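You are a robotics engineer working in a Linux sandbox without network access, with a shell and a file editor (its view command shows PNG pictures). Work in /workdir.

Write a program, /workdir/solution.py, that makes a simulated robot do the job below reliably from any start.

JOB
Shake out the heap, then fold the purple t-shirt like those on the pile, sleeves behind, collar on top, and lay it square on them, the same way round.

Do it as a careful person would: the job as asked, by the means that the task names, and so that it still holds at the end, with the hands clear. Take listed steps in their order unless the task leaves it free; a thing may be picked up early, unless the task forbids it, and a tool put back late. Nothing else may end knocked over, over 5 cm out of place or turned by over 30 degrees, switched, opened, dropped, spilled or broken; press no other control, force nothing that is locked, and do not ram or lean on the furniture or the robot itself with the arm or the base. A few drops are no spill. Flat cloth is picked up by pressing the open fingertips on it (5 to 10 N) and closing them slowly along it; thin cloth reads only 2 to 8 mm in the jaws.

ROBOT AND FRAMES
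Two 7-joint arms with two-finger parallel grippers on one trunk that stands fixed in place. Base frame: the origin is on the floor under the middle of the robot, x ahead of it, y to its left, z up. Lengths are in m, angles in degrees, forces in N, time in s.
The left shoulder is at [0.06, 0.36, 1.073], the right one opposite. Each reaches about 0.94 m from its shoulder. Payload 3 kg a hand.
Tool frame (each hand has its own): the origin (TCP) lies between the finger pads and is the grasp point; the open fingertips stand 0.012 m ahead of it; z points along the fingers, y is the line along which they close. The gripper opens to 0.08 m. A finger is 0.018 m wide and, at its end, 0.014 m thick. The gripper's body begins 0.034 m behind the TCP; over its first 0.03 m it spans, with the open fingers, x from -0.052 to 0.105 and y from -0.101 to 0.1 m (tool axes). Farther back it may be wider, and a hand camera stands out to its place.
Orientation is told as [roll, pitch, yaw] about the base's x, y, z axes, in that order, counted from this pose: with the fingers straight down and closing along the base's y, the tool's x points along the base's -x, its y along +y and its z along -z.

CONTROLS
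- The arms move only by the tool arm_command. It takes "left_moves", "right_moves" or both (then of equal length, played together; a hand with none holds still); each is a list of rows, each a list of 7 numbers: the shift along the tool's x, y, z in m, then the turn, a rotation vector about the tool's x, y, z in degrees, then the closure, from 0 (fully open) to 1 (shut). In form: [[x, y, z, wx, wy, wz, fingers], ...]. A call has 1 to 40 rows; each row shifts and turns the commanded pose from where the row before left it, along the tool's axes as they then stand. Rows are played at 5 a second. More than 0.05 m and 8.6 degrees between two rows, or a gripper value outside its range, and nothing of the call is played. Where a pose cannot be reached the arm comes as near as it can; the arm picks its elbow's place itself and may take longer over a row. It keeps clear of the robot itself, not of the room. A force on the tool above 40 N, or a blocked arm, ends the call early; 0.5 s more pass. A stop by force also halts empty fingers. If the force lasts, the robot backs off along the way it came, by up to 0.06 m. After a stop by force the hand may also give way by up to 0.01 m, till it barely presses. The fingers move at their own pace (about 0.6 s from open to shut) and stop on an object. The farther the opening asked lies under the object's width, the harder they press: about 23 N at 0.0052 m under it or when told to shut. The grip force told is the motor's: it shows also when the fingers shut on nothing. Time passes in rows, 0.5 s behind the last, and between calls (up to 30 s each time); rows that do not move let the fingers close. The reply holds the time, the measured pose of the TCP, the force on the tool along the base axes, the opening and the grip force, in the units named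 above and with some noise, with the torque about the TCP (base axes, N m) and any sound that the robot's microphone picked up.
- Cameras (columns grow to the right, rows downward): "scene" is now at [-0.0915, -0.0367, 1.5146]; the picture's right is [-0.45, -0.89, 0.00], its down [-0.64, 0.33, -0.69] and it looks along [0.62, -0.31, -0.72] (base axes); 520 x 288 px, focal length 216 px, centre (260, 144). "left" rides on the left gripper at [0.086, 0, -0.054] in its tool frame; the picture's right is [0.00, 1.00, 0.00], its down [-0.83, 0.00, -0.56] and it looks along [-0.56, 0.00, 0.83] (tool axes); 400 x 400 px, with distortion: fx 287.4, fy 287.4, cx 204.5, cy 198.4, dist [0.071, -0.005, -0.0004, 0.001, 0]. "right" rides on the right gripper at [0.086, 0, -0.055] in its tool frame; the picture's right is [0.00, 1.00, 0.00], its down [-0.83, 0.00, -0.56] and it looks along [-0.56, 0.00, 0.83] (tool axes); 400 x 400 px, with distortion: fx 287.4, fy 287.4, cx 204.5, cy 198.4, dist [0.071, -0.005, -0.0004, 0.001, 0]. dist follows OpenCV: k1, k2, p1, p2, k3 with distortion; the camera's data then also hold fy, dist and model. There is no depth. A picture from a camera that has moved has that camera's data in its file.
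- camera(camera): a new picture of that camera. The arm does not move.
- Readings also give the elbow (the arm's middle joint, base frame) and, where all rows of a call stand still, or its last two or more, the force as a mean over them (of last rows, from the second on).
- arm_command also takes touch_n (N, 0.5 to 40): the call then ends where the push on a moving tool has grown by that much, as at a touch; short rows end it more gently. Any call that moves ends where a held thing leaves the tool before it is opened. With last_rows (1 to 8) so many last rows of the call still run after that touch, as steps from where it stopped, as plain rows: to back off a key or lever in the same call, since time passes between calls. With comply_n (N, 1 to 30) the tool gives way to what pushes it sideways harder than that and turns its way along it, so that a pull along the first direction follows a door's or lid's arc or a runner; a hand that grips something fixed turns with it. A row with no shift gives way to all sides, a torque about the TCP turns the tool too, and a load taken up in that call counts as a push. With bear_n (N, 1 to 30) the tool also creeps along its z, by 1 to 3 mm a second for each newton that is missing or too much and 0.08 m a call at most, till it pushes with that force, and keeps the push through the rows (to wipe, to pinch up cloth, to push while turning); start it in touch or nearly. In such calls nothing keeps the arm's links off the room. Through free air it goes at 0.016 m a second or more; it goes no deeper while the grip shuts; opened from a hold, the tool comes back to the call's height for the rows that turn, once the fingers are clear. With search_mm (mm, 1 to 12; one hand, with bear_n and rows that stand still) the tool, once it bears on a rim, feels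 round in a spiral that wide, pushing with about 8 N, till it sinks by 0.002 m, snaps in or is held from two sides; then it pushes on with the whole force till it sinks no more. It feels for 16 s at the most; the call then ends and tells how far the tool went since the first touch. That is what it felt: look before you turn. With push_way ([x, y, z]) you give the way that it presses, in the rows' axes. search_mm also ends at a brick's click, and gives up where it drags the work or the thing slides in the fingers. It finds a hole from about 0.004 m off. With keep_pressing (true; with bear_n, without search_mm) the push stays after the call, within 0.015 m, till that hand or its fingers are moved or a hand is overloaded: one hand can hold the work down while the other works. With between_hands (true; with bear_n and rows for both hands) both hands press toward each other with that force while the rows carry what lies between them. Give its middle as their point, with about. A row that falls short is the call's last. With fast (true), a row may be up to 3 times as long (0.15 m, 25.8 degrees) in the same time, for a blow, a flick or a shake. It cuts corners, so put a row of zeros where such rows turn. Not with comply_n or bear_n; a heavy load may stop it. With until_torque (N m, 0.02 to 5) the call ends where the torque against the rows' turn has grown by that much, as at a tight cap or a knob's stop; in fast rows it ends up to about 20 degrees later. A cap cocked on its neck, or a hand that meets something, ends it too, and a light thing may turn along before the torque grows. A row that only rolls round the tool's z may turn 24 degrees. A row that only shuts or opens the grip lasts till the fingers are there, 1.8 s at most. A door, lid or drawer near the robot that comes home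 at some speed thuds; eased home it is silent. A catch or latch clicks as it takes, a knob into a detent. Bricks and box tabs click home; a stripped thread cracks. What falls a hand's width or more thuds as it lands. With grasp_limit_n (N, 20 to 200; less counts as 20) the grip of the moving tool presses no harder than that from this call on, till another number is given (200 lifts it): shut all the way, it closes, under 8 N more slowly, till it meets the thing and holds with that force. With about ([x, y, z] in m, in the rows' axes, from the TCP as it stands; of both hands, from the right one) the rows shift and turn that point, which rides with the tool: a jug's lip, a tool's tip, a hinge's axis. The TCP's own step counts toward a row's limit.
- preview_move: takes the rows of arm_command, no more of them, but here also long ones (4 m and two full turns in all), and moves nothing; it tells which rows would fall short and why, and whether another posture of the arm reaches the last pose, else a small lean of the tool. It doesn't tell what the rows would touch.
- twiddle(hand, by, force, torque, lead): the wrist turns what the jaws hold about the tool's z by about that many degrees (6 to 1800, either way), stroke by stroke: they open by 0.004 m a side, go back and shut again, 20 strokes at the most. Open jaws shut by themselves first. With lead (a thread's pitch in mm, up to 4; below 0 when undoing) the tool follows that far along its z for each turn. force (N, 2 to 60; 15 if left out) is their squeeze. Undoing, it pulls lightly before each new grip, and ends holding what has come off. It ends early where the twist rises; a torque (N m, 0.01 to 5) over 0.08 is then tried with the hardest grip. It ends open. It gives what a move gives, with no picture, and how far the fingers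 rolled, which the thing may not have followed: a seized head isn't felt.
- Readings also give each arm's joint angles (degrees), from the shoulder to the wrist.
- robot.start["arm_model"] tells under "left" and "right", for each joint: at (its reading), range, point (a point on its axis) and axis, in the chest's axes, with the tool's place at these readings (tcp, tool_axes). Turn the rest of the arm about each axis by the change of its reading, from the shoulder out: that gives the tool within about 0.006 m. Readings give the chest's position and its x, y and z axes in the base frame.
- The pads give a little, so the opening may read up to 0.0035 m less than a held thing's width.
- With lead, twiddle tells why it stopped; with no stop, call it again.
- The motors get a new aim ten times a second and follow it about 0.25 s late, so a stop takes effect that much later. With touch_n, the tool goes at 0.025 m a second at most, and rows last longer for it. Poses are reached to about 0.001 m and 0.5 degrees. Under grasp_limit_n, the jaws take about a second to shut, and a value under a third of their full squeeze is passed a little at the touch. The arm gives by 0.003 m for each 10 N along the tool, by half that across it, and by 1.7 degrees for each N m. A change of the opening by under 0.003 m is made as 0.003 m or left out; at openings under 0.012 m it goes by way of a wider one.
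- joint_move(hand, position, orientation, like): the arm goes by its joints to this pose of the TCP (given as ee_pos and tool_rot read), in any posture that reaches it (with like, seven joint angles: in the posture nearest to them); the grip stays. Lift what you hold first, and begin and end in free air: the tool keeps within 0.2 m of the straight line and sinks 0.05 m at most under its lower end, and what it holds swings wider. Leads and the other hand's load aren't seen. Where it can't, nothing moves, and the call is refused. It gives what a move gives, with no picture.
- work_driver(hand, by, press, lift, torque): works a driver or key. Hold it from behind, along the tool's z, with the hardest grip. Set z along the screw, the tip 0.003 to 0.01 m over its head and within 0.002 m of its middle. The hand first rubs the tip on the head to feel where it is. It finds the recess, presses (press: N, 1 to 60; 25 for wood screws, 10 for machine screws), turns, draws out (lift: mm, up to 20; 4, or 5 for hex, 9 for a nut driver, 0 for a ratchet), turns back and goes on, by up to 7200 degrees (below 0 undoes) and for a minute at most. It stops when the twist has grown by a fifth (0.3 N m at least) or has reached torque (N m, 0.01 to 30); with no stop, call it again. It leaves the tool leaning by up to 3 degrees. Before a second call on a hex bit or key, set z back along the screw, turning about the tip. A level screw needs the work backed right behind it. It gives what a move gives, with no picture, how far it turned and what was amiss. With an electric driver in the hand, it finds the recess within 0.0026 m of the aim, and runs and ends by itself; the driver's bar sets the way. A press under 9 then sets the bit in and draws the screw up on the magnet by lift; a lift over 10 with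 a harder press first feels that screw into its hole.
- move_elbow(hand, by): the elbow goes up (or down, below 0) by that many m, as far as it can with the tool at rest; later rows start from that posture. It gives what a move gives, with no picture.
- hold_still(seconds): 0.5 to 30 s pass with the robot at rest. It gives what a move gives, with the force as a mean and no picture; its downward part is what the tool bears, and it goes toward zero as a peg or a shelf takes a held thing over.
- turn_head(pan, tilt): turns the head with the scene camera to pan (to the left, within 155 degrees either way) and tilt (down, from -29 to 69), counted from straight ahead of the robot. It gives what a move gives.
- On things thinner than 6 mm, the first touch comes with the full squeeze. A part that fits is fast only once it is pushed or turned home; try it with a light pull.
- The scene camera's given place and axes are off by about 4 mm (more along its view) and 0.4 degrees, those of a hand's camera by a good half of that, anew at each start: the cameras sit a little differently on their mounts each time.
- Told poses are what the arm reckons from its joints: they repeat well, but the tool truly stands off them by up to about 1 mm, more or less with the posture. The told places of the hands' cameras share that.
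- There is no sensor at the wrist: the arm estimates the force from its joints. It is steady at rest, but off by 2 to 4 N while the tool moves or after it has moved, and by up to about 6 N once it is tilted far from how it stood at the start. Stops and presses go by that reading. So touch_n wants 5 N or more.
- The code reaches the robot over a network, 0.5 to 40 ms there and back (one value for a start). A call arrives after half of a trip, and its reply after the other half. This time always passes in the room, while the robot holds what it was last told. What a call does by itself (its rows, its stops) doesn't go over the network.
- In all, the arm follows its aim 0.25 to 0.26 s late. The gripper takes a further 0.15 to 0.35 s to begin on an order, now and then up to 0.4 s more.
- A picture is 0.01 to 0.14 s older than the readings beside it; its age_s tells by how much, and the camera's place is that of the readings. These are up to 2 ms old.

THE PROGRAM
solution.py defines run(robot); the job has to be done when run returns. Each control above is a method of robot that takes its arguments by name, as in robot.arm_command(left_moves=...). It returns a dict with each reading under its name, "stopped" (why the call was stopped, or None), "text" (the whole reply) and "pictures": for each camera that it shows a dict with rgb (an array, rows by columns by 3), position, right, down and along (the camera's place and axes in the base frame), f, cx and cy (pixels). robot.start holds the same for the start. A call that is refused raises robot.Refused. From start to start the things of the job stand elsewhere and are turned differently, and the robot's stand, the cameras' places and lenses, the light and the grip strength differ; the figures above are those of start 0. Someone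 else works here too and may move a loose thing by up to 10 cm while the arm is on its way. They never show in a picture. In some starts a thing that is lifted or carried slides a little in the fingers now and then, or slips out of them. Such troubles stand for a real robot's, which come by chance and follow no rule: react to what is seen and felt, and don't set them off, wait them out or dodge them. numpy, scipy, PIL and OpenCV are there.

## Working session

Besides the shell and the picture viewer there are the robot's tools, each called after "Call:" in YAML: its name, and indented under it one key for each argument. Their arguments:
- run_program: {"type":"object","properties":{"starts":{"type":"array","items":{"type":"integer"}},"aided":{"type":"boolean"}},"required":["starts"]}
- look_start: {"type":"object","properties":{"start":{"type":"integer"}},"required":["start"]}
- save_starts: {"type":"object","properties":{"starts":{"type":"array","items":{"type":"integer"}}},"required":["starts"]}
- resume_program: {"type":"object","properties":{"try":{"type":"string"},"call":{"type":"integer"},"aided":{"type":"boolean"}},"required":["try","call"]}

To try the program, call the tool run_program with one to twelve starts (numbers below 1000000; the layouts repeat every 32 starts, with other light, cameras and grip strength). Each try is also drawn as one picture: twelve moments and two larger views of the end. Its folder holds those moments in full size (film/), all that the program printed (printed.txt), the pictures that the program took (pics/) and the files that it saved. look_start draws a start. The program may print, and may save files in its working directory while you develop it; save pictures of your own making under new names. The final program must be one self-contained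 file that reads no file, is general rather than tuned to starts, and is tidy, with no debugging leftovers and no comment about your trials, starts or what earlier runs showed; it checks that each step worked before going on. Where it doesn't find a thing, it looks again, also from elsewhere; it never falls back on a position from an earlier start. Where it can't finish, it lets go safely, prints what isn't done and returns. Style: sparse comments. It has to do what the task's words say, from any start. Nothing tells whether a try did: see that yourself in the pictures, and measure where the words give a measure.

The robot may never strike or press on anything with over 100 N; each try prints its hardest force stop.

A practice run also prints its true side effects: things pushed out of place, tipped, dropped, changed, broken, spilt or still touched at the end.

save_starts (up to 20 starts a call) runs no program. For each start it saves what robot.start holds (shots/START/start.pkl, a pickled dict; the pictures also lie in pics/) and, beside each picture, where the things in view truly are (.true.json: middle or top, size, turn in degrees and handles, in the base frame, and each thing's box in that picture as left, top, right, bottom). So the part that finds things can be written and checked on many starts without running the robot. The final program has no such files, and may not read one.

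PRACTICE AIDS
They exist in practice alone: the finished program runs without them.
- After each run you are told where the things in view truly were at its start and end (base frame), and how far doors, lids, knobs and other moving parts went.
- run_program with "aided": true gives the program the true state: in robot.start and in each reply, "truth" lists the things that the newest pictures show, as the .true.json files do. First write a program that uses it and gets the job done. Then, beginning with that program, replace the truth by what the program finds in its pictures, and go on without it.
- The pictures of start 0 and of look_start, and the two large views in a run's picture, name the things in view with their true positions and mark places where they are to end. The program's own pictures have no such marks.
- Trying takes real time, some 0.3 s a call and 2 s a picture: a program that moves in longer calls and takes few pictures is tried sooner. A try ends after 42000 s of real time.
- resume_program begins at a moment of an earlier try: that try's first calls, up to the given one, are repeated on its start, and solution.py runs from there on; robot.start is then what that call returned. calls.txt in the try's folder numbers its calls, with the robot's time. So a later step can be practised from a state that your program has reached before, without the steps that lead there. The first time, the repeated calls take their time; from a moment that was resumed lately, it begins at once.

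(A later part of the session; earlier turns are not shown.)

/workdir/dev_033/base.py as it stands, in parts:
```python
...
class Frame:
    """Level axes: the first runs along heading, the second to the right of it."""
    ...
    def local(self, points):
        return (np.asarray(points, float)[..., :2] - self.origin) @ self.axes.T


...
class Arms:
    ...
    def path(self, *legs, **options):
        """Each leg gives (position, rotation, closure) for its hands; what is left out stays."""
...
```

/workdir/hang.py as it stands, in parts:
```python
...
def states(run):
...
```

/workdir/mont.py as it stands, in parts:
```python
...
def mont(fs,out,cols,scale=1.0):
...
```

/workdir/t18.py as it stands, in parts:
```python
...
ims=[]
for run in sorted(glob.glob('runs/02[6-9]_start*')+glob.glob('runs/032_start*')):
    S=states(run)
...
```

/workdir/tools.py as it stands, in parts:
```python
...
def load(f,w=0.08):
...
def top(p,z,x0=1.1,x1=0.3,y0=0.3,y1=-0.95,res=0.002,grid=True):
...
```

```bash
cd /workdir && python3 res.py 033_{192,196,198,200,203,205,207,208,209,210,213,214}; grep -h "# judge" runs/033_*/trace.txt; grep "TROUBLE" runs/033_*/trace.txt | cut -c1-160;  grep -A2 "passed its limit" runs/033_*/trace.txt | grep -v "\-    l" | cut -c1-170; tail -30 runs/033_start209/trace.txt | cut -c1-170
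```

```text
033_192 (left right fold collar) pile [-139  143 -179  183] | shirt extreme [-13   6 -20  10] median [-10.  -1. -12.   2.] | size [282 362] [301 392] end [295 371]
033_196 (left right fold collar) pile [-137  142 -175  179] | shirt extreme [-7 12  2 -2] median [-6. 13.  3. -5.] | size [279 354] [298 350] end [292 347]
033_198 (left right fold collar) pile [-140  145 -180  183] | shirt extreme [  3  20 -12  12] median [ 3. 19. -8.  8.] | size [285 363] [302 387] end [296 381]
033_200 (left right fold collar) pile [-140  144 -179  181] | shirt extreme [  5  22 -20   7] median [  9.  18. -19.   6.] | size [284 360] [301 387] end [296 378]
033_203 (left right fold collar) pile [-140  142 -178  186] | shirt extreme [ -6  11 -13  -2] median [-8.  7. -6. -4.] | size [282 364] [299 375] end [288 366]
033_205 (left right fold collar) pile [-138  143 -178  180] | shirt extreme [-6 -1  9 18] median [-2. -1. 10. 14.] | size [281 358] [286 367] end [282 364]
033_207 (left right fold collar) pile [-138  142 -177  182] | shirt extreme [ -6   2 -14   7] median [-4.  3. -9.  3.] | size [280 359] [288 380] end [286 374]
033_208 (left right fold collar) pile [-138  143 -177  180] | shirt extreme [-7 18 -3  2] median [-4.  2.  3. -7.] | size [281 357] [306 362] end [292 349]
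033_209 (left right fold collar) pile [-139  144 -179  181] | shirt extreme [ -8   8 -10 -13] median [ -1.   8.   2. -15.] | size [283 360] [299 357] end [298 357]
033_210 (left right fold collar) pile [-139  144 -179  183] | shirt extreme [ 3 11 -8 -5] median [ 5.  4. -5. -7.] | size [283 362] [291 365] end [285 359]
033_213 (left right fold collar) pile [-138  143 -178  183] | shirt extreme [-1 12  3  3] median [3. 4. 5. 2.] | size [281 361] [294 361] end [283 360]
033_214 (left right fold collar) pile [-139  144 -179  180] | shirt extreme [-6  7 -6 14] median [-5.  6. -5.  9.] | size [283 359] [296 379] end [292 376]
# judge [0.0099,0.0037,-0.0038,0.0131] 0.008 -5.189 -0.0061
# judge [0.0025,-0.0062,0.0053,-0.0072] 0.0037 -0.9986 -0.0032
# judge [-0.0037,0.0095,0.0145,0.0092] 0.0102 1.332 -0.0007
# judge [-0.0098,0.0043,0.0127,0.0177] 0.0068 4.04 0.0019
# judge [0.0052,-0.005,0.0007,0.0044] 0.009 -4.835 -0.0135
# judge [-0.0009,0.011,-0.0061,-0.0106] 0.0124 -6.042 -0.0066
# judge [0.001,0.0018,-0.0061,0.0079] 0.0051 -2.137 -0.0125
# judge [0.0004,-0.0058,0.0027,-0.0049] 0.0124 4.225 0.0029
# judge [0.0002,-0.0131,0.004,0.0024] 0.0089 0 -0.0115
# judge [-0.0066,-0.0078,-0.0008,0.005] 0.0097 -2.132 -0.0142
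# judge [-0.007,0.001,-0.001,-0.006] 0.009 -0.7441 -0.011
# judge [0.0038,0.0078,0.0007,0.0053] 0.0086 -1.403 -0.0034
runs/033_start209/trace.txt:# TROUBLE the pile is not in view
runs/033_start209/trace.txt:# TROUBLE the pile is not in view
runs/033_start209/trace.txt:# TROUBLE the pile is not in view
runs/033_start200/trace.txt:150 280.1 push<fetch_pile<stack 02:54:20 stopped in row 31 (right hand): the force on the tool passed its limit at 40 N (the readings are from
runs/033_start200/trace.txt-    r [0.5676,-0.6979,0.7695] [0,-6,33] F [-0.5,-0.4,0] w 0.0799 0.1 e [0.27,-0.51,1.27] q [-35,38,1,114,13,27,-78]
--
runs/033_start205/trace.txt:175 354.1 push<fetch_pile<stack 03:11:01 stopped in row 23 (right hand): the force on the tool passed its limit at 40 N (the readings are from
runs/033_start205/trace.txt-    r [0.5345,-0.6842,0.773] [0,-7,19] F [0,1.8,0.5] w 0.08 0.0 e [0.26,-0.5,1.29] q [-35,34,0,122,15,21,-67]
--
runs/033_start205/trace.txt:185 375.1 push<fetch_pile<stack 03:11:30 stopped in row 40 (right hand): the force on the tool passed its limit at 40 N (the readings are from
runs/033_start205/trace.txt-    r [0.738,-0.5814,0.7698] [0,-7,68] F [1.3,2,2.7] w 0.08 0.0 e [0.35,-0.45,1.2] q [-18,53,-2,84,12,44,-95]
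--
runs/033_start208/trace.txt:145 277.9 push<fetch_pile<stack 02:54:34 stopped in row 30 (right hand): the force on the tool passed its limit at 40 N (the readings are from
runs/033_start208/trace.txt-    r [0.5067,-0.6687,0.7713] [1,-7,27] F [-0.3,-0.4,1.5] w 0.08 0.1 e [0.26,-0.47,1.3] q [-27,31,-6,127,26,21,-84]
--
runs/033_start213/trace.txt:172 332.5 push<fetch_pile<stack 03:08:33 stopped in row 23 (right hand): the force on the tool passed its limit at 40 N (the readings are from
runs/033_start213/trace.txt-    r [0.4629,-0.6705,0.7749] [0,-6,20] F [-1.8,-0.1,-0.7] w 0.0801 0.1 e [0.24,-0.48,1.32] q [-30,27,-6,134,28,17,-82]
--
runs/033_start214/trace.txt:149 275.0 push<fetch_pile<stack 02:50:12 stopped in row 23 (right hand): the force on the tool passed its limit at 40 N (the readings are from
runs/033_start214/trace.txt-    r [0.4211,-0.6765,0.7631] [1,-7,18] F [-1.6,-1.3,1.1] w 0.0799 0.1 e [0.25,-0.47,1.32] q [-27,27,-10,138,41,16,-93]
# pile Frame([0.5765,-0.3177],71.0) [0.4575,0.3232]
151 290.3 search<see_pile<return_pile 02:35:17 
    l [0.4742,0.1975,1.041] [0,0,-50] F [1,-1,-0.6] w 0.08 0.0 e [0.06,0.38,1.4] q [34,-16,-12,140,-4,56,-25]
    r [0.4938,-0.2822,1.361] [-0,19,10] F [0.9,-0.2,-4] w 0.0795 0.1 e [0.14,-0.34,1.39] q [8,1,2,71,0,127,0]
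152 290.3 look<search<see_pile ['right']
# pile Frame([0.5743,-0.3171],71.0) [0.4615,0.32]
# TROUBLE the pile is not in view
153 291.1 tidy<persist 02:35:18 
    l [0.4741,0.197,1.04] [0,-0,-50] F [0.1,-1.1,-0.2] w 0.08 0.0 e [0.06,0.38,1.4] q [34,-16,-12,141,-4,55,-25]
    r [0.4937,-0.2823,1.361] [0,19,10] F [1.4,-0.2,-4.4] w 0.0795 0.1 e [0.14,-0.34,1.39] q [8,1,2,71,0,127,0]
# expect Frame([0.5856,-0.2661],83.4)
154 292.4 search<see_pile<return_pile 02:35:20 
    l [0.4739,0.1972,1.04] [0,-0,-50] F [0.2,-1.5,0.3] w 0.08 0.1 e [0.06,0.38,1.4] q [34,-16,-12,141,-4,55,-25]
    r [0.5291,-0.2766,1.122] [-0,16,10] F [2,0.9,-0.8] w 0.0795 0.1 e [0.12,-0.35,1.39] q [8,-4,2,114,-0,87,-0]
155 292.4 look<search<see_pile ['right']
# pile Frame([0.581,-0.3185],71.8) [0.4543,0.3274]
156 293.3 search<see_pile<return_pile 02:35:21 
    l [0.4741,0.197,1.04] [0,-0,-50] F [0.8,-1.9,-0.8] w 0.08 0.0 e [0.06,0.38,1.4] q [34,-16,-12,141,-4,55,-25]
    r [0.5108,-0.2797,1.24] [0,17,10] F [0.8,-0.5,-2.9] w 0.0795 0.1 e [0.11,-0.35,1.4] q [8,-6,2,98,0,105,-0]
157 293.3 look<search<see_pile ['right']
# pile Frame([0.5762,-0.3178],71.1) [0.4577,0.3234]
158 294.4 search<see_pile<return_pile 02:35:23 
    l [0.474,0.1972,1.04] [0,-0,-50] F [1.6,-1.8,0.7] w 0.08 0.1 e [0.06,0.38,1.4] q [34,-16,-12,141,-4,55,-25]
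    r [0.4949,-0.2817,1.361] [0,19,10] F [3,0.8,-1.6] w 0.0795 0.0 e [0.15,-0.34,1.39] q [8,1,3,71,0,128,-0]
159 294.4 look<search<see_pile ['right']
# pile Frame([0.5747,-0.3169],71.0) [0.4608,0.3194]
# TROUBLE the pile is not in view
160 296.2 release 02:35:25 
    l [0.4735,0.1971,1.121] [0,-0,-50] F [0.9,-0.2,-0.7] w 0.04 0.2 e [0.04,0.39,1.4] q [33,-20,-11,132,-4,67,-25]
    r [0.4953,-0.2825,1.371] [0,19,10] F [2,2.3,-2.8] w 0.0397 0.0 e [0.15,-0.34,1.38] q [8,2,3,68,0,130,-0]
```

View /workdir/pics/m.png

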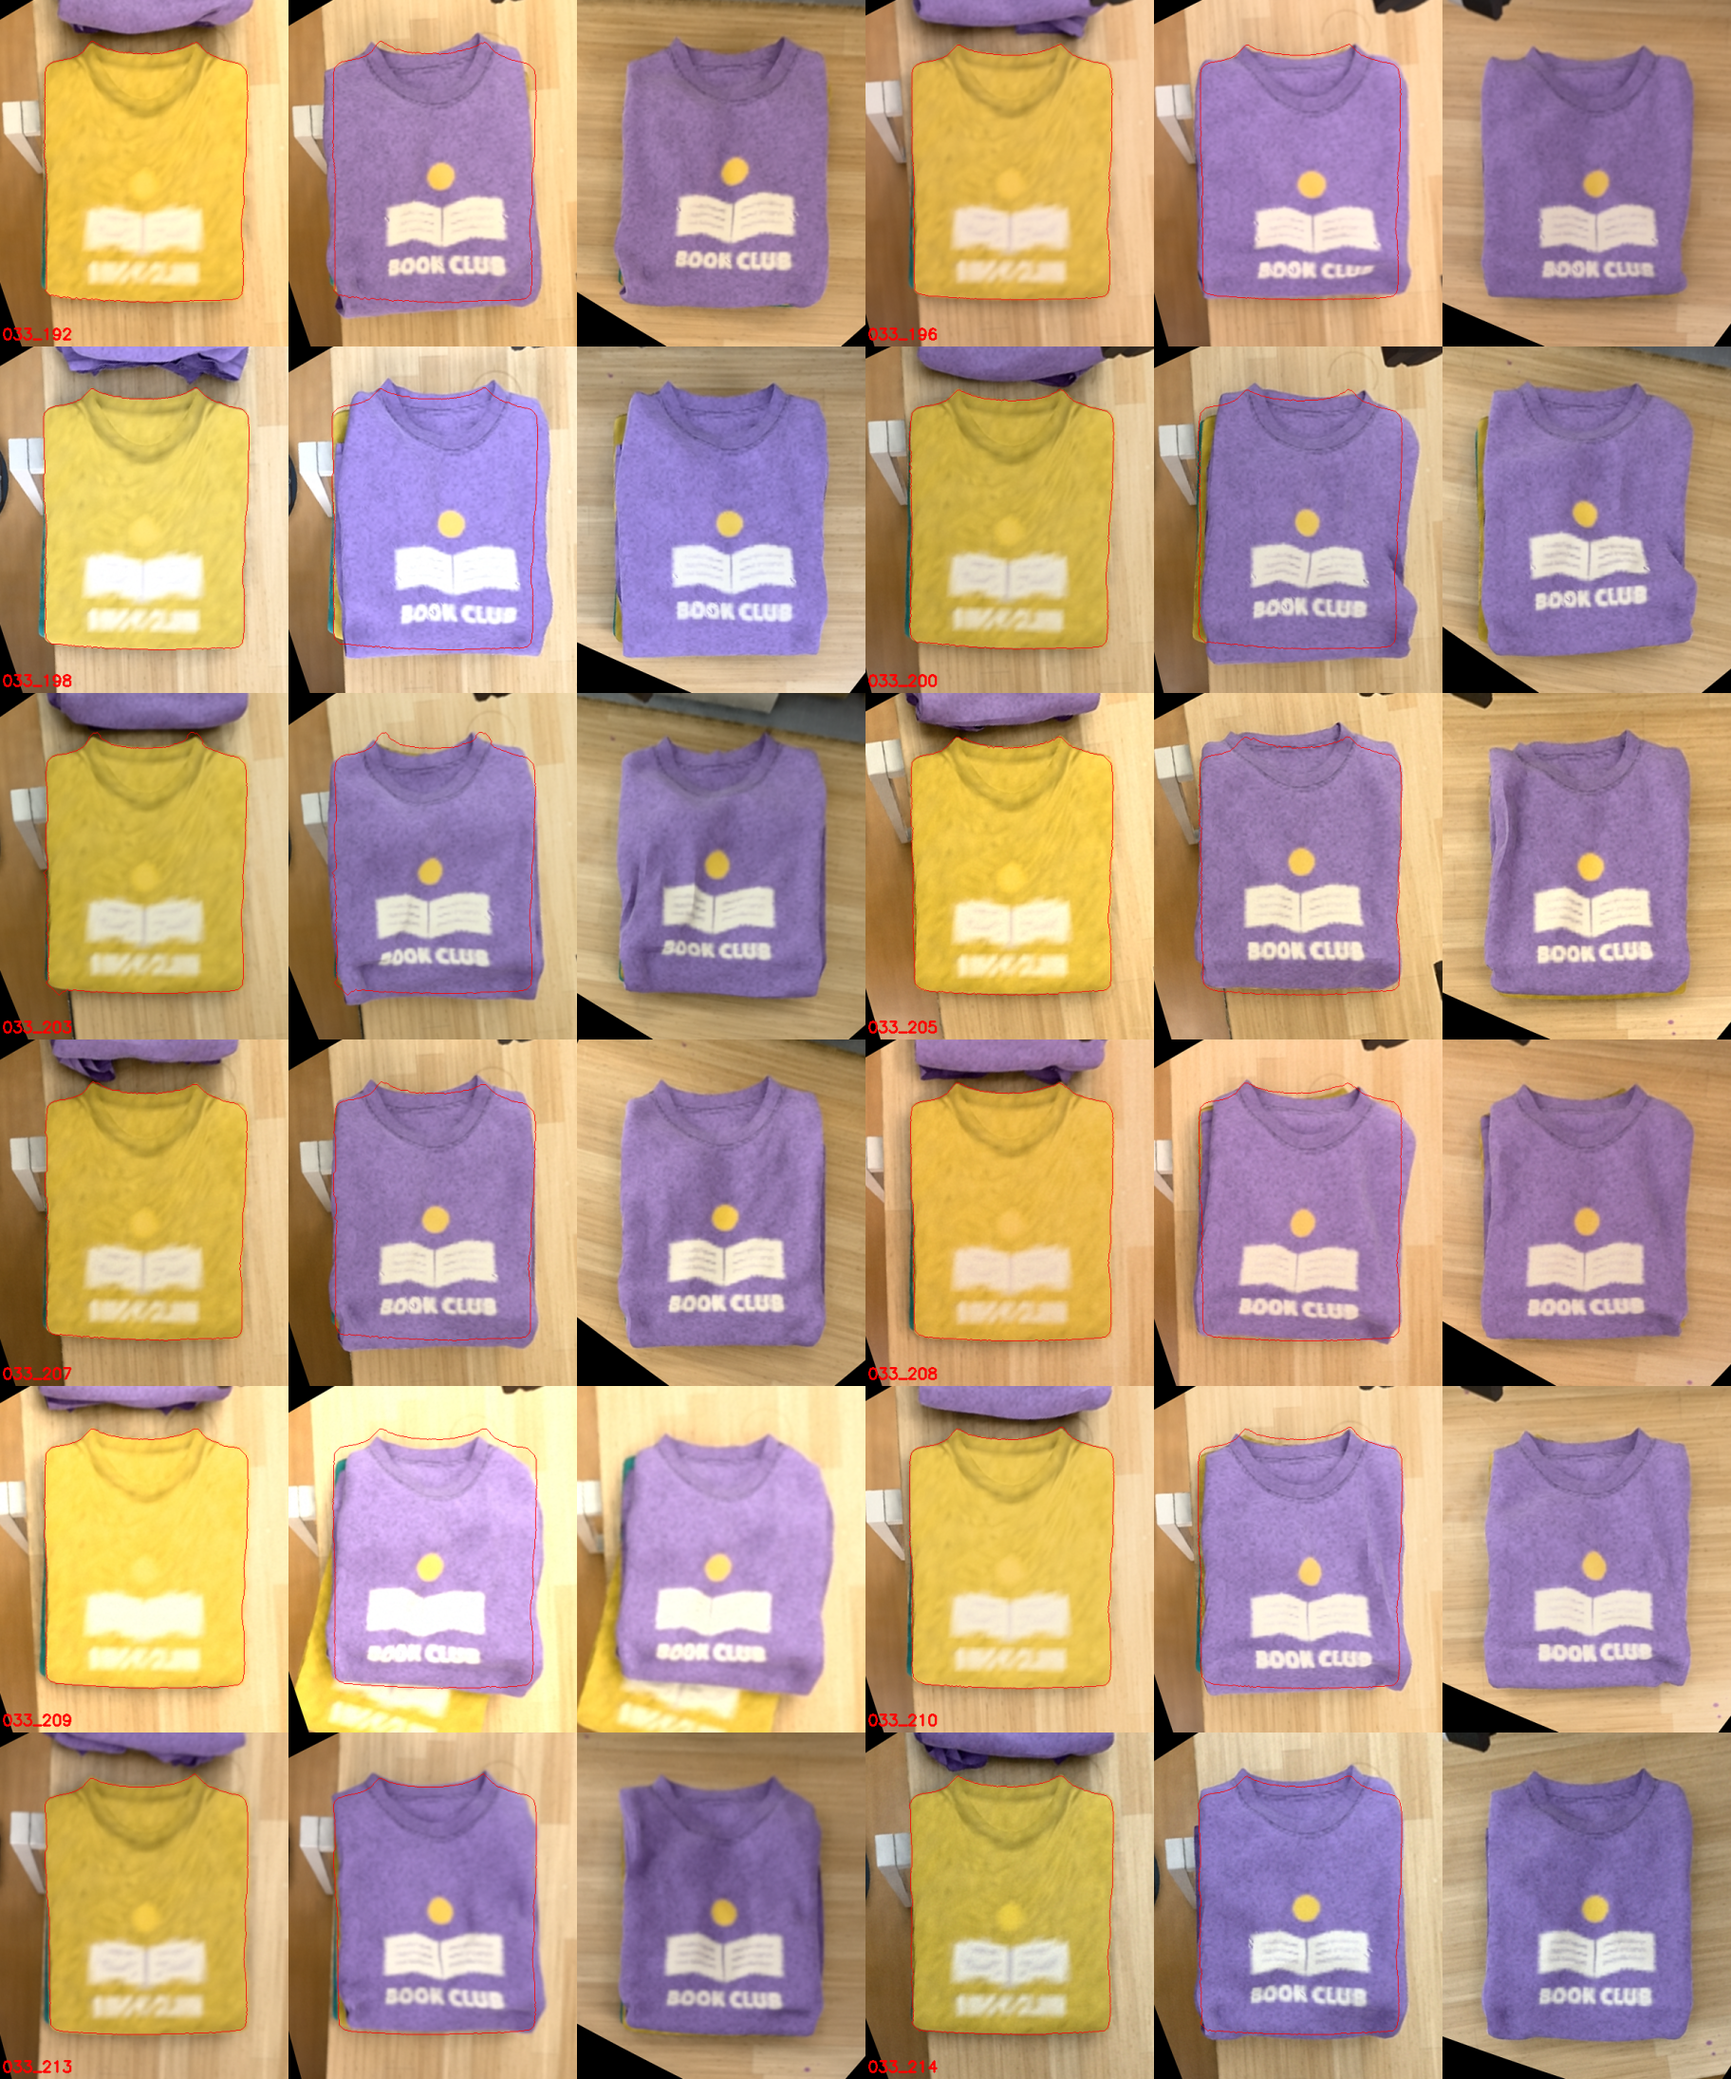

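```bash
cd /workdir && awk '/^[0-9]/{c=$1} c>=128 && c<=148' runs/033_start209/trace.txt | cut -c1-170; cat raw.py; ls runs/033_start209/ | tail -22; ls runs/033_start209/pics | tail -36
```

```text
128 259.6 look<search<see_pile ['right']
# pile Frame([0.5856,-0.2661],83.4) [0.3503,0.2746]
# plan 0.0038 []
129 262.0 overview<see_doubled<stack 02:26:01 
    l [0.5429,0.0137,1.191] [0,8,-3] F [1.5,-0.9,-0.8] w 0.08 0.1 e [0.18,0.28,1.37] q [31,11,4,86,3,90,32]
    r [0.5224,-0.3661,1.191] [0,8,-3] F [1,2,-1.4] w 0.0795 0.1 e [0.07,-0.37,1.4] q [10,-13,-9,114,-2,87,4]
# repose right [9.5,-12.9,-9.3,113.6,-1.5,87,3.6] [-35.76,0,35,113.6,0,87,2.151]
130 263.8 repose<unwind<overview 02:26:03 
    l [0.5427,0.0139,1.192] [0,8,-3] F [1.8,-0.6,-0.5] w 0.08 0.1 e [0.18,0.28,1.37] q [31,11,4,86,3,90,31]
    r [0.5229,-0.3659,1.191] [0,8,-3] F [-0.2,1.5,-0.3] w 0.0795 0.1 e [0.07,-0.33,1.4] q [-28,-14,24,113,6,87,-3]
131 263.8 look<view<overview ['left']
132 263.8 look<view<overview ['right']
# box Frame([0.6072,0.0404],-7.7) [0.2972,0.1845]
133 267.1 pinch<take_end<stack 02:26:42 
    l [0.4888,-0.0194,0.7765] [0,-12,-58] F [-1.4,-0.4,5.3] w 0.047 0.1 e [0.25,0.21,1.3] q [37,32,5,128,7,8,-24]
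    r [0.7152,-0.0321,0.7752] [0,-0,70] F [1.3,2,2.4] w 0.0467 0.1 e [0.36,-0.29,1.17] q [7,60,27,76,-30,51,-29]
134 270.4 grip<gather<pinch 02:30:38 
    l [0.49,-0.0191,0.7746] [0,-12,-58] F [2.7,0.4,6.6] w 0.0081 6.0 e [0.25,0.21,1.29] q [37,33,5,128,7,8,-25]
    r [0.7143,-0.031,0.7734] [-0,-0,70] F [-4,0.7,5.9] w 0.0067 10.9 e [0.36,-0.28,1.17] q [7,60,27,76,-30,51,-29]
# corners Frame([0.6082,-0.068],0.0) [[-0.1182,-0.046],[0.1068,-0.036]]
# roll -0.064 0.342 [[-0.1182,-0.005],[0.1068,0.005]]
135 274.6 stack<fold<persist 02:33:51 
    l [0.4507,-0.3911,0.8159] [0,-25,-67] F [4.4,-0.6,0.8] w 0.0072 3.8 e [0.21,0.08,1.13] q [61,66,2,61,0,29,-5]
    r [0.6732,-0.4347,0.8139] [0,-18,64] F [-0.4,5,-0.8] w 0.0046 20.9 e [0.27,-0.53,1.26] q [-52,44,42,115,-21,29,-64]
136 277.0 release<stack<fold 02:35:00 
    l [0.4496,-0.3929,0.8943] [0,-25,-67] F [-0.5,-0.3,0.6] w 0.0403 0.0 e [0.21,0.09,1.18] q [61,57,2,64,-0,34,-4]
    r [0.6734,-0.4364,0.893] [0,-18,63] F [1.6,3.2,-2.3] w 0.0394 0.1 e [0.23,-0.52,1.3] q [-58,36,50,116,-15,36,-66]
137 280.5 judge<fold<persist 02:35:03 
    l [0.4751,0.1977,1.04] [0,-0,-50] F [0.3,-1.3,2.4] w 0.08 0.1 e [0.06,0.38,1.4] q [34,-16,-12,140,-4,55,-25]
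    r [0.5281,-0.2772,1.121] [0,15,10] F [0.2,0.3,-2.5] w 0.0795 0.0 e [0.11,-0.29,1.39] q [-61,-13,66,114,10,87,-9]
138 280.5 look<view<judge ['right']
# skew -0.9812
# judge [0.0002,-0.0131,0.004,0.0024] 0.0089 0 -0.0115
139 281.3 tidy<persist 02:35:05 
    l [0.4742,0.1973,1.041] [-0,-0,-50] F [0.2,-1.2,2.3] w 0.08 0.0 e [0.06,0.38,1.4] q [34,-16,-12,140,-4,56,-26]
    r [0.5283,-0.2779,1.121] [0,16,10] F [0.8,0.6,-1.9] w 0.0795 0.0 e [0.11,-0.29,1.39] q [-61,-13,66,114,10,87,-9]
# expect Frame([0.5856,-0.2661],83.4)
140 281.3 look<search<see_pile ['right']
# pile Frame([0.5809,-0.3188],72.0) [0.4536,0.327]
141 282.3 search<see_pile<return_pile 02:35:07 
    l [0.4743,0.1975,1.041] [-0,0,-50] F [-0.5,-0.9,2.5] w 0.08 0.0 e [0.06,0.38,1.4] q [34,-16,-12,140,-4,56,-26]
    r [0.5124,-0.2787,1.241] [0,17,10] F [1.3,1.9,-2.1] w 0.0795 0.1 e [0.1,-0.29,1.39] q [-61,-14,62,98,10,106,-10]
# repose right [-60.7,-14.3,62,97.6,9.9,106.3,-9.9] [10.19,0,0,97.6,0,106.3,0.2182]
142 285.0 repose<unwind<search 02:35:09 
    l [0.4742,0.1974,1.041] [-0,-0,-50] F [1.4,-2,1.2] w 0.08 0.0 e [0.06,0.38,1.4] q [34,-16,-12,140,-4,56,-26]
    r [0.5126,-0.2799,1.241] [0,17,10] F [0.4,2.1,-1.4] w 0.0795 0.1 e [0.11,-0.35,1.4] q [8,-6,2,98,0,105,-0]
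143 285.0 look<search<see_pile ['right']
# pile Frame([0.5768,-0.317],71.1) [0.4583,0.3228]
144 286.2 search<see_pile<return_pile 02:35:11 
    l [0.4741,0.1975,1.041] [-0,-0,-50] F [0.3,-1.2,0.8] w 0.08 0.2 e [0.06,0.38,1.4] q [34,-16,-12,140,-4,56,-26]
    r [0.4931,-0.2814,1.361] [-0,19,10] F [0.2,2.2,-2.7] w 0.0795 0.1 e [0.14,-0.35,1.39] q [8,0,2,72,0,127,0]
145 286.2 look<search<see_pile ['right']
# pile Frame([0.5744,-0.3168],71.0) [0.4608,0.32]
# TROUBLE the pile is not in view
146 286.9 tidy<persist 02:35:12 
    l [0.4742,0.1975,1.041] [0,0,-50] F [-0.8,-0.3,1.8] w 0.08 0.0 e [0.06,0.38,1.4] q [34,-16,-12,140,-4,56,-25]
    r [0.4934,-0.2813,1.361] [-0,19,10] F [0,2.4,-3.1] w 0.0795 0.0 e [0.14,-0.34,1.39] q [8,0,2,72,0,127,0]
# expect Frame([0.5856,-0.2661],83.4)
147 288.2 search<see_pile<return_pile 02:35:14 
    l [0.4741,0.1974,1.041] [0,0,-50] F [0.4,-0.5,0.6] w 0.08 0.0 e [0.06,0.38,1.4] q [34,-16,-12,140,-4,56,-25]
    r [0.5286,-0.2765,1.121] [-0,16,10] F [0.8,1.9,-3.2] w 0.0795 0.2 e [0.12,-0.35,1.39] q [8,-4,2,114,0,87,0]
148 288.2 look<search<see_pile ['right']
# pile Frame([0.5812,-0.3185],71.7) [0.4542,0.3285]
from hang import *
# raw.py COLS SCALE 018_0:117,119 ... : raw pictures by call number
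ims=[]
for a in sys.argv[3:]:
    r,c=a.split(':'); S={s['call']:s for s in states(glob.glob('runs/%s_*start%s'%tuple(r.split('_')))[0])}
    for k in c.split(','):
        im=cv2.imread(S[int(k)]['file'])
        if im.shape[1]==520: im=cv2.resize(im[68:288,150:450],(545,400),interpolation=cv2.INTER_CUBIC)
        cv2.putText(im,r+' '+k,(3,15),0,0.5,(0,0,255),1); ims.append(im)
mont(ims,'pics/m.png',int(sys.argv[1]),float(sys.argv[2]))
calls.txt
film
film.png
pics
printed.txt
solution.py
trace.txt
v013.jpg
v020.jpg
v027.jpg
v033.jpg
v048.jpg
v059.jpg
v071.jpg
v079.jpg
v080.jpg
v084.jpg
v089.jpg
v093.jpg
v100.jpg
v132.jpg
v138.jpg
134_right.json
134_right.png
139_right.json
139_right.png
146_right.json
146_right.png
149_right.json
149_right.png
153_right.json
153_right.png
156_right.json
156_right.png
159_left.json
159_left.png
160_right.json
160_right.png
167_right.json
167_right.png
170_right.json
170_right.png
173_right.json
173_right.png
175_right.json
175_right.png
178_right.json
178_right.png
180_right.json
180_right.png
182_right.json
182_right.png
185_right.json
185_right.png
187_right.json
187_right.png
189_right.json
189_right.png
```

```bash
cd /workdir && python3 raw.py 4 1.1 033_209:128,132,138,145; cp pics/m.png pics/a.png; tail -32 runs/033_start209/calls.txt | head -10 | cut -c1-200
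```

```text
129 262.0 s arm_command
130 263.8 s joint_move
131 263.8 s camera
132 263.9 s camera
133 267.1 s arm_command
134 270.4 s arm_command
135 274.6 s arm_command
136 277.0 s arm_command
137 280.5 s arm_command
138 280.5 s camera
```

View /workdir/pics/a.png

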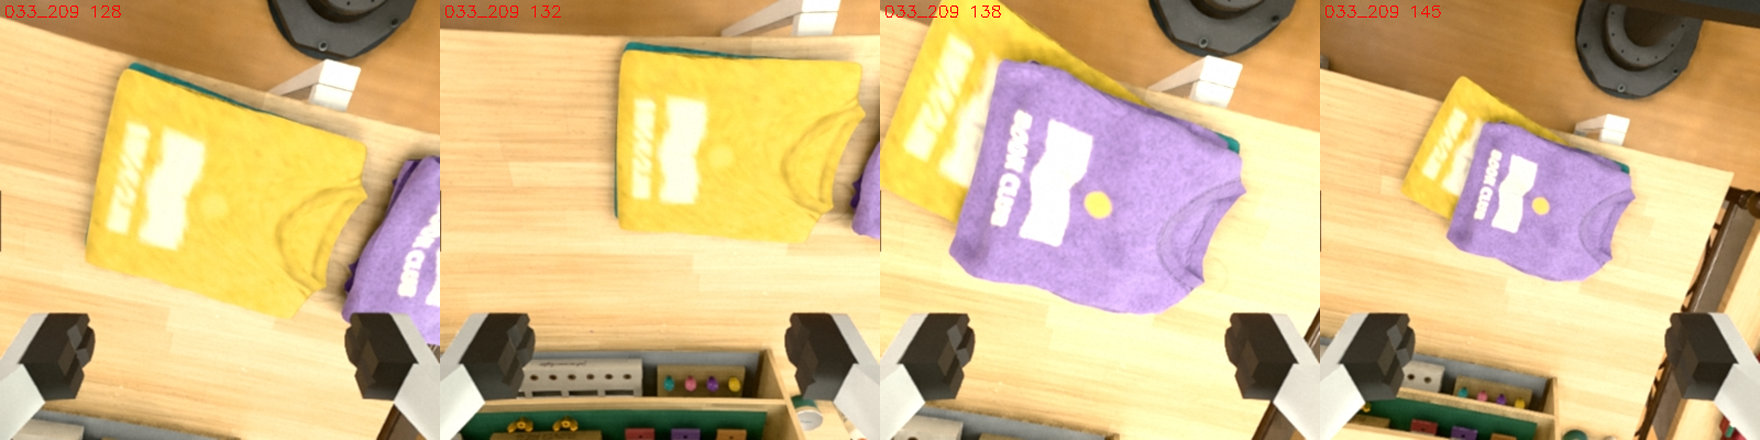

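View /workdir/runs/033_start209/film.png

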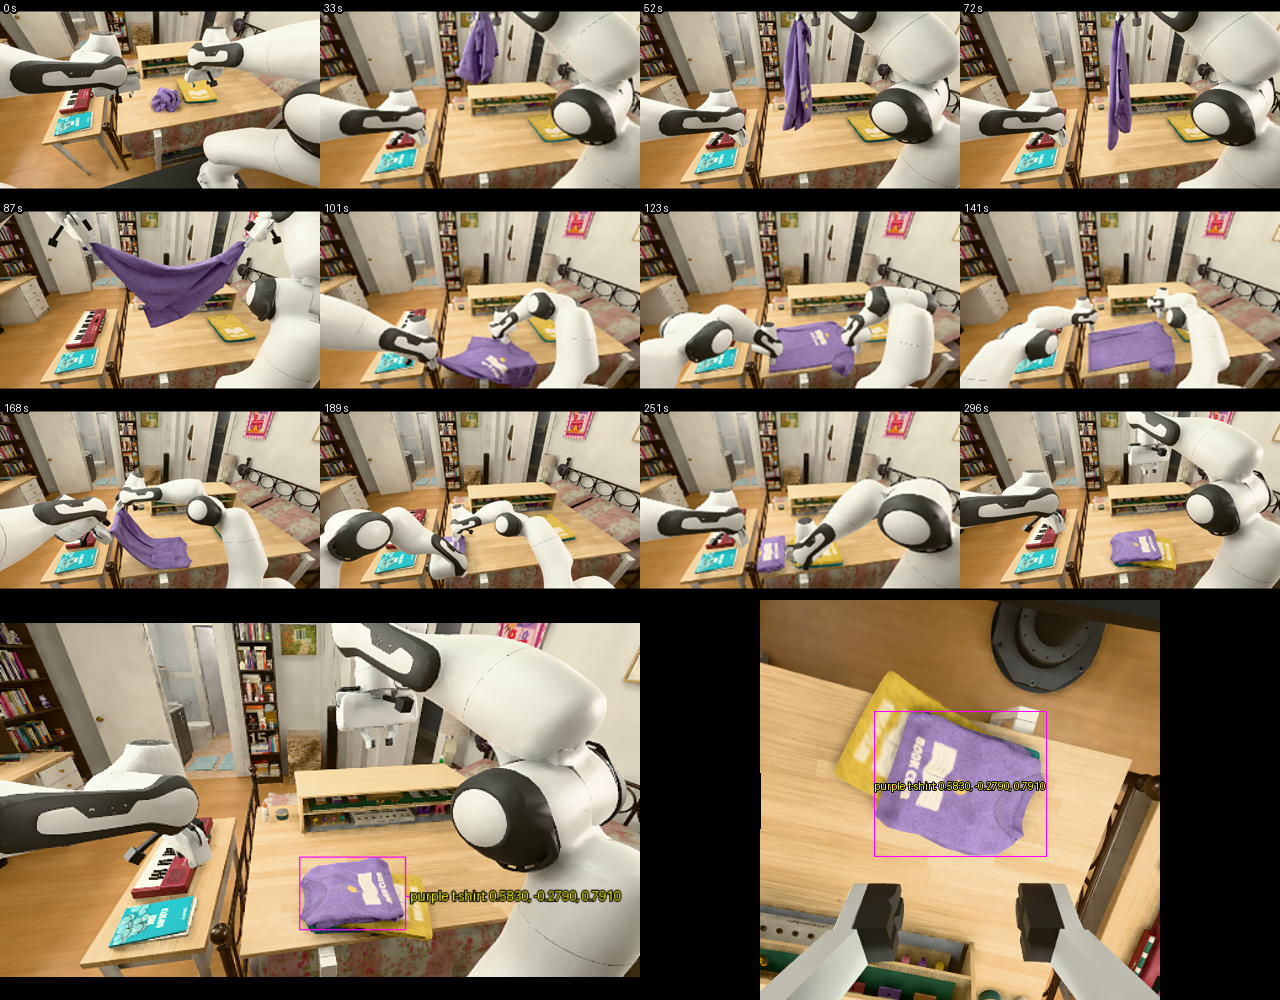

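```bash
cd /workdir && cat > t21.py <<'E'
from hang import *
import tools; tools.dbg=lambda *a:None
for run in sorted(glob.glob('runs/02[4-9]_start*')+glob.glob('runs/032_start*')):
    if not os.path.exists(run+'/trace.txt'): continue
    L=open(run+'/trace.txt').read().split('\n'); o=[]
    for i,l in enumerate(L):
        if l.startswith('    P y') and L[i+1].startswith('    P t'):
            y=eval(l[8:l.index(']')+1]); ya=float(l.split()[-1]); m=L[i+1]; t=eval(m[8:m.index(']')+1]); ta=float(m.split()[-1])
            d=np.round(Frame(y,ya).local(np.array(t))*1000).astype(int); v=(int(d[0]),int(d[1]),int(ta-ya))
            if not o or max(abs(np.array(v)-o[-1][1]))>2: o.append((L[i-2].split()[0] if L[i-1].startswith('    T') else L[i-1].split()[0],v))
    print(run[5:],' '.join('%s:%s'%x for x in o))
S={s['call']:s for s in states('runs/033_start209')}
ims=[]
for c in (132,140,143):
    ims.append(top(load(S[c]['file']),S[c]['top']+0.03,0.8,0.3,0.05,-0.65,0.001))
mont(ims,'pics/m.png',3,0.85)
E
python3 t21.py
```

```text
024_start11 10:(2, -12, -1) 35:(4, 0, -1) 48:(7, -11, 0) 55:(10, -13, 0)
024_start14 11:(6, 4, -1) 33:(4, 0, -2) 42:(7, 4, -1) 46:(5, -8, -1) 50:(8, -5, -1)
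024_start2 10:(6, -1, -2) 29:(8, 4, -2) 45:(1, -6, -2) 48:(-1, 1, -1) 51:(6, 0, -1) 54:(8, -5, -1)
024_start27 10:(6, 5, -2) 32:(3, -4, -2) 47:(4, -7, -2) 51:(4, -18, -1) 58:(9, -16, -1) 64:(8, -4, 1)
024_start29 10:(6, -3, -1) 30:(-2, 5, -1) 40:(7, 5, -1) 54:(5, -6, -1) 59:(1, 7, 0) 65:(4, 5, 0)
024_start9 10:(6, 0, -3) 29:(-4, -3, -3) 39:(9, 5, -2) 42:(9, 2, -3) 45:(9, 7, -2) 49:(3, -1, 0) 53:(13, 6, 0)
025_start2 39:(4, -6, -2) 58:(5, -1, -2) 80:(1, -6, -2) 83:(-1, -1, -1) 88:(8, -8, -2)
026_start33 10:(7, -2, -2)
026_start35 10:(7, -1, -2)
026_start41 10:(6, 0, -3) 127:(4, 4, -2) 130:(6, 7, -2)
026_start46 11:(7, 6, -1) 166:(5, -4, -1) 176:(6, 2, -2) 179:(7, 8, -1) 195:(8, 0, -1) 202:(10, -8, 0)
026_start59 10:(7, 5, -2) 127:(6, 8, 0) 130:(6, 1, -1)
026_start61 10:(5, -3, -1) 168:(-4, 4, 0) 179:(6, 2, -1) 194:(6, 5, -1) 206:(25, 2, -3) 211:(17, -10, -3) 214:(15, 0, -2) 220:(20, -4, -2)
027_start66 10:(6, -2, -1) 108:(5, -5, -1)
027_start71 10:(6, 1, -2)
027_start76 10:(7, 5, -2)
027_start84 10:(5, 1, -3) 186:(5, 4, -3) 209:(2, -15, 1)
027_start87 10:(6, -3, -1) 170:(5, 1, -1) 182:(6, -2, -1) 198:(9, 0, -1) 202:(8, -9, -1)
027_start94 10:(5, -1, -1) 147:(-1, -6, 1) 153:(5, 0, 1)
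028_start101 10:(7, -1, -2) 269:(5, -9, -1) 273:(9, -8, -2) 277:(11, -2, -1)
028_start106 10:(7, -2, -2) 265:(8, 4, -2) 291:(5, -6, -1) 296:(2, 6, -1) 299:(8, -8, -1) 302:(8, -2, -1) 305:(8, -6, -1)
028_start112 10:(7, -1, -2) 161:(6, -6, -2)
028_start115 10:(5, -5, 0)
028_start121 10:(6, -2, -2) 157:(2, -2, -2) 161:(7, 5, -2) 170:(7, 8, -1) 176:(8, 5, -1) 195:(11, 4, 0)
028_start127 10:(7, 3, -2) 167:(7, 6, -1) 170:(6, 3, -1)
029_start128 10:(8, -1, -1) 186:(8, 5, -2) 207:(28, 4, 2) 212:(27, -1, 2) 215:(25, -9, 2) 218:(27, -2, 2) 221:(25, -8, 2) 224:(25, -4, 1)
029_start132 10:(7, 0, -2) 179:(7, 6, -2) 196:(4, -9, -1) 203:(9, -8, -1) 206:(9, -4, -1) 211:(10, 0, -1) 265:(10, -3, -1)
029_start134 10:(6, -2, -3) 184:(5, -7, -2) 187:(6, -4, -2) 214:(5, -10, -2) 218:(9, -5, -1) 224:(11, -2, -1)
029_start136 10:(5, -4, -1) 167:(5, 2, -2) 170:(6, 7, -1) 176:(6, 3, -1) 196:(5, -9, -1) 200:(6, 0, -1) 209:(8, -3, 0) 255:(7, 0, 1) 258:(8, -3, 0)
029_start139 10:(3, -8, -1) 182:(5, -1, -1) 194:(6, 6, -2) 211:(-1, 7, -1) 215:(4, -6, -1)
029_start141 10:(7, 5, -2) 147:(3, -1, -2) 156:(4, 2, -1) 159:(5, 6, -2) 178:(4, -8, -1) 183:(8, -2, -1) 186:(9, 2, -1)
029_start143 10:(6, -3, -1) 335:(7, 1, -1) 361:(5, -9, -1) 364:(1, -4, -1) 368:(5, 4, 0) 371:(8, -1, -1)
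029_start145 10:(7, -1, -2)
029_start146 10:(7, -1, -2) 273:(6, 3, -3) 301:(3, -9, -2) 304:(0, 4, -1) 308:(11, -3, -2) 311:(9, -6, -2) 317:(10, -1, -2) 320:(10, 3, -1) 323:(10, 6, -2) 326:(4, -6, -1) 331:(9, 1, -2) 334:(10, 6, -1)
029_start149 10:(6, -1, -3) 334:(8, 2, -3) 343:(9, -2, -2) 374:(3, -8, -1) 377:(2, -4, -1) 384:(10, -7, 0) 387:(11, -1, 0)
029_start150 10:(6, 1, -4) 245:(7, 6, -3) 254:(8, 0, -3) 257:(7, 6, -2) 280:(4, -8, -1) 283:(0, 0, -1) 287:(10, 4, 0)
029_start152 10:(7, -1, -1) 170:(8, 4, -1) 181:(8, 1, -1) 197:(2, -9, -1) 201:(0, 5, -1) 205:(8, -6, 0) 208:(9, -10, -1)
032_start161 10:(7, -2, -2) 122:(7, 4, -3) 131:(7, -2, -2) 151:(5, -8, -2) 171:(8, -4, -2) 174:(9, -7, -2) 177:(9, -4, -1)
032_start162 10:(7, -2, -2) 236:(8, 5, -2) 267:(2, -2, -1) 272:(4, 7, -1) 275:(7, 4, -1) 284:(10, -3, 0)
032_start163 10:(6, -1, -2) 192:(7, 5, -2) 223:(4, -10, -2) 226:(-1, 2, -2) 236:(9, -8, -2) 239:(9, 0, -2)
032_start165 10:(6, -2, -3) 152:(6, 4, -3) 192:(5, -8, -2) 195:(1, -7, -2) 199:(10, -9, -1) 202:(11, -2, -1)
032_start167 10:(6, 1, -2) 147:(3, 5, -3) 156:(4, -3, -3) 159:(5, 1, -2) 175:(10, -10, 0) 180:(15, -6, -1) 189:(15, -1, 0)
032_start169 10:(6, 0, -3) 149:(7, 5, -3) 187:(1, -8, -3) 190:(0, 1, -2) 196:(1, 4, -3) 199:(10, -2, -2) 205:(10, 2, 0)
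032_start170 10:(6, -2, -2) 163:(0, 3, -2) 173:(8, 1, -2) 212:(4, -9, -1) 215:(0, 4, -2) 218:(8, -7, -1) 226:(10, -2, -1)
032_start172 10:(6, 5, -2) 113:(5, -4, -2) 122:(6, 4, -3) 141:(22, 3, -5) 145:(15, -9, -5) 149:(13, 5, -4) 152:(21, -5, -3) 155:(22, 3, -4)
032_start174 11:(7, 5, -1) 130:(-1, 6, -1) 140:(5, 0, -2) 152:(6, 6, 0) 169:(9, 5, 0) 172:(9, 8, 0) 182:(7, -2, 0) 185:(8, -7, 0) 188:(7, -3, 1)
032_start176 10:(7, -1, -1)
032_start179 10:(5, -5, 0) 139:(-3, 2, 0) 149:(6, 1, 0) 158:(7, 7, -1) 174:(11, 5, -1) 178:(4, -7, -1) 182:(9, -8, 0) 188:(9, -3, 0)
032_start180 10:(5, 3, -3) 151:(6, 7, -3) 154:(8, 2, -3) 174:(5, -7, -3) 179:(8, -1, -2) 182:(7, -4, -1)
```

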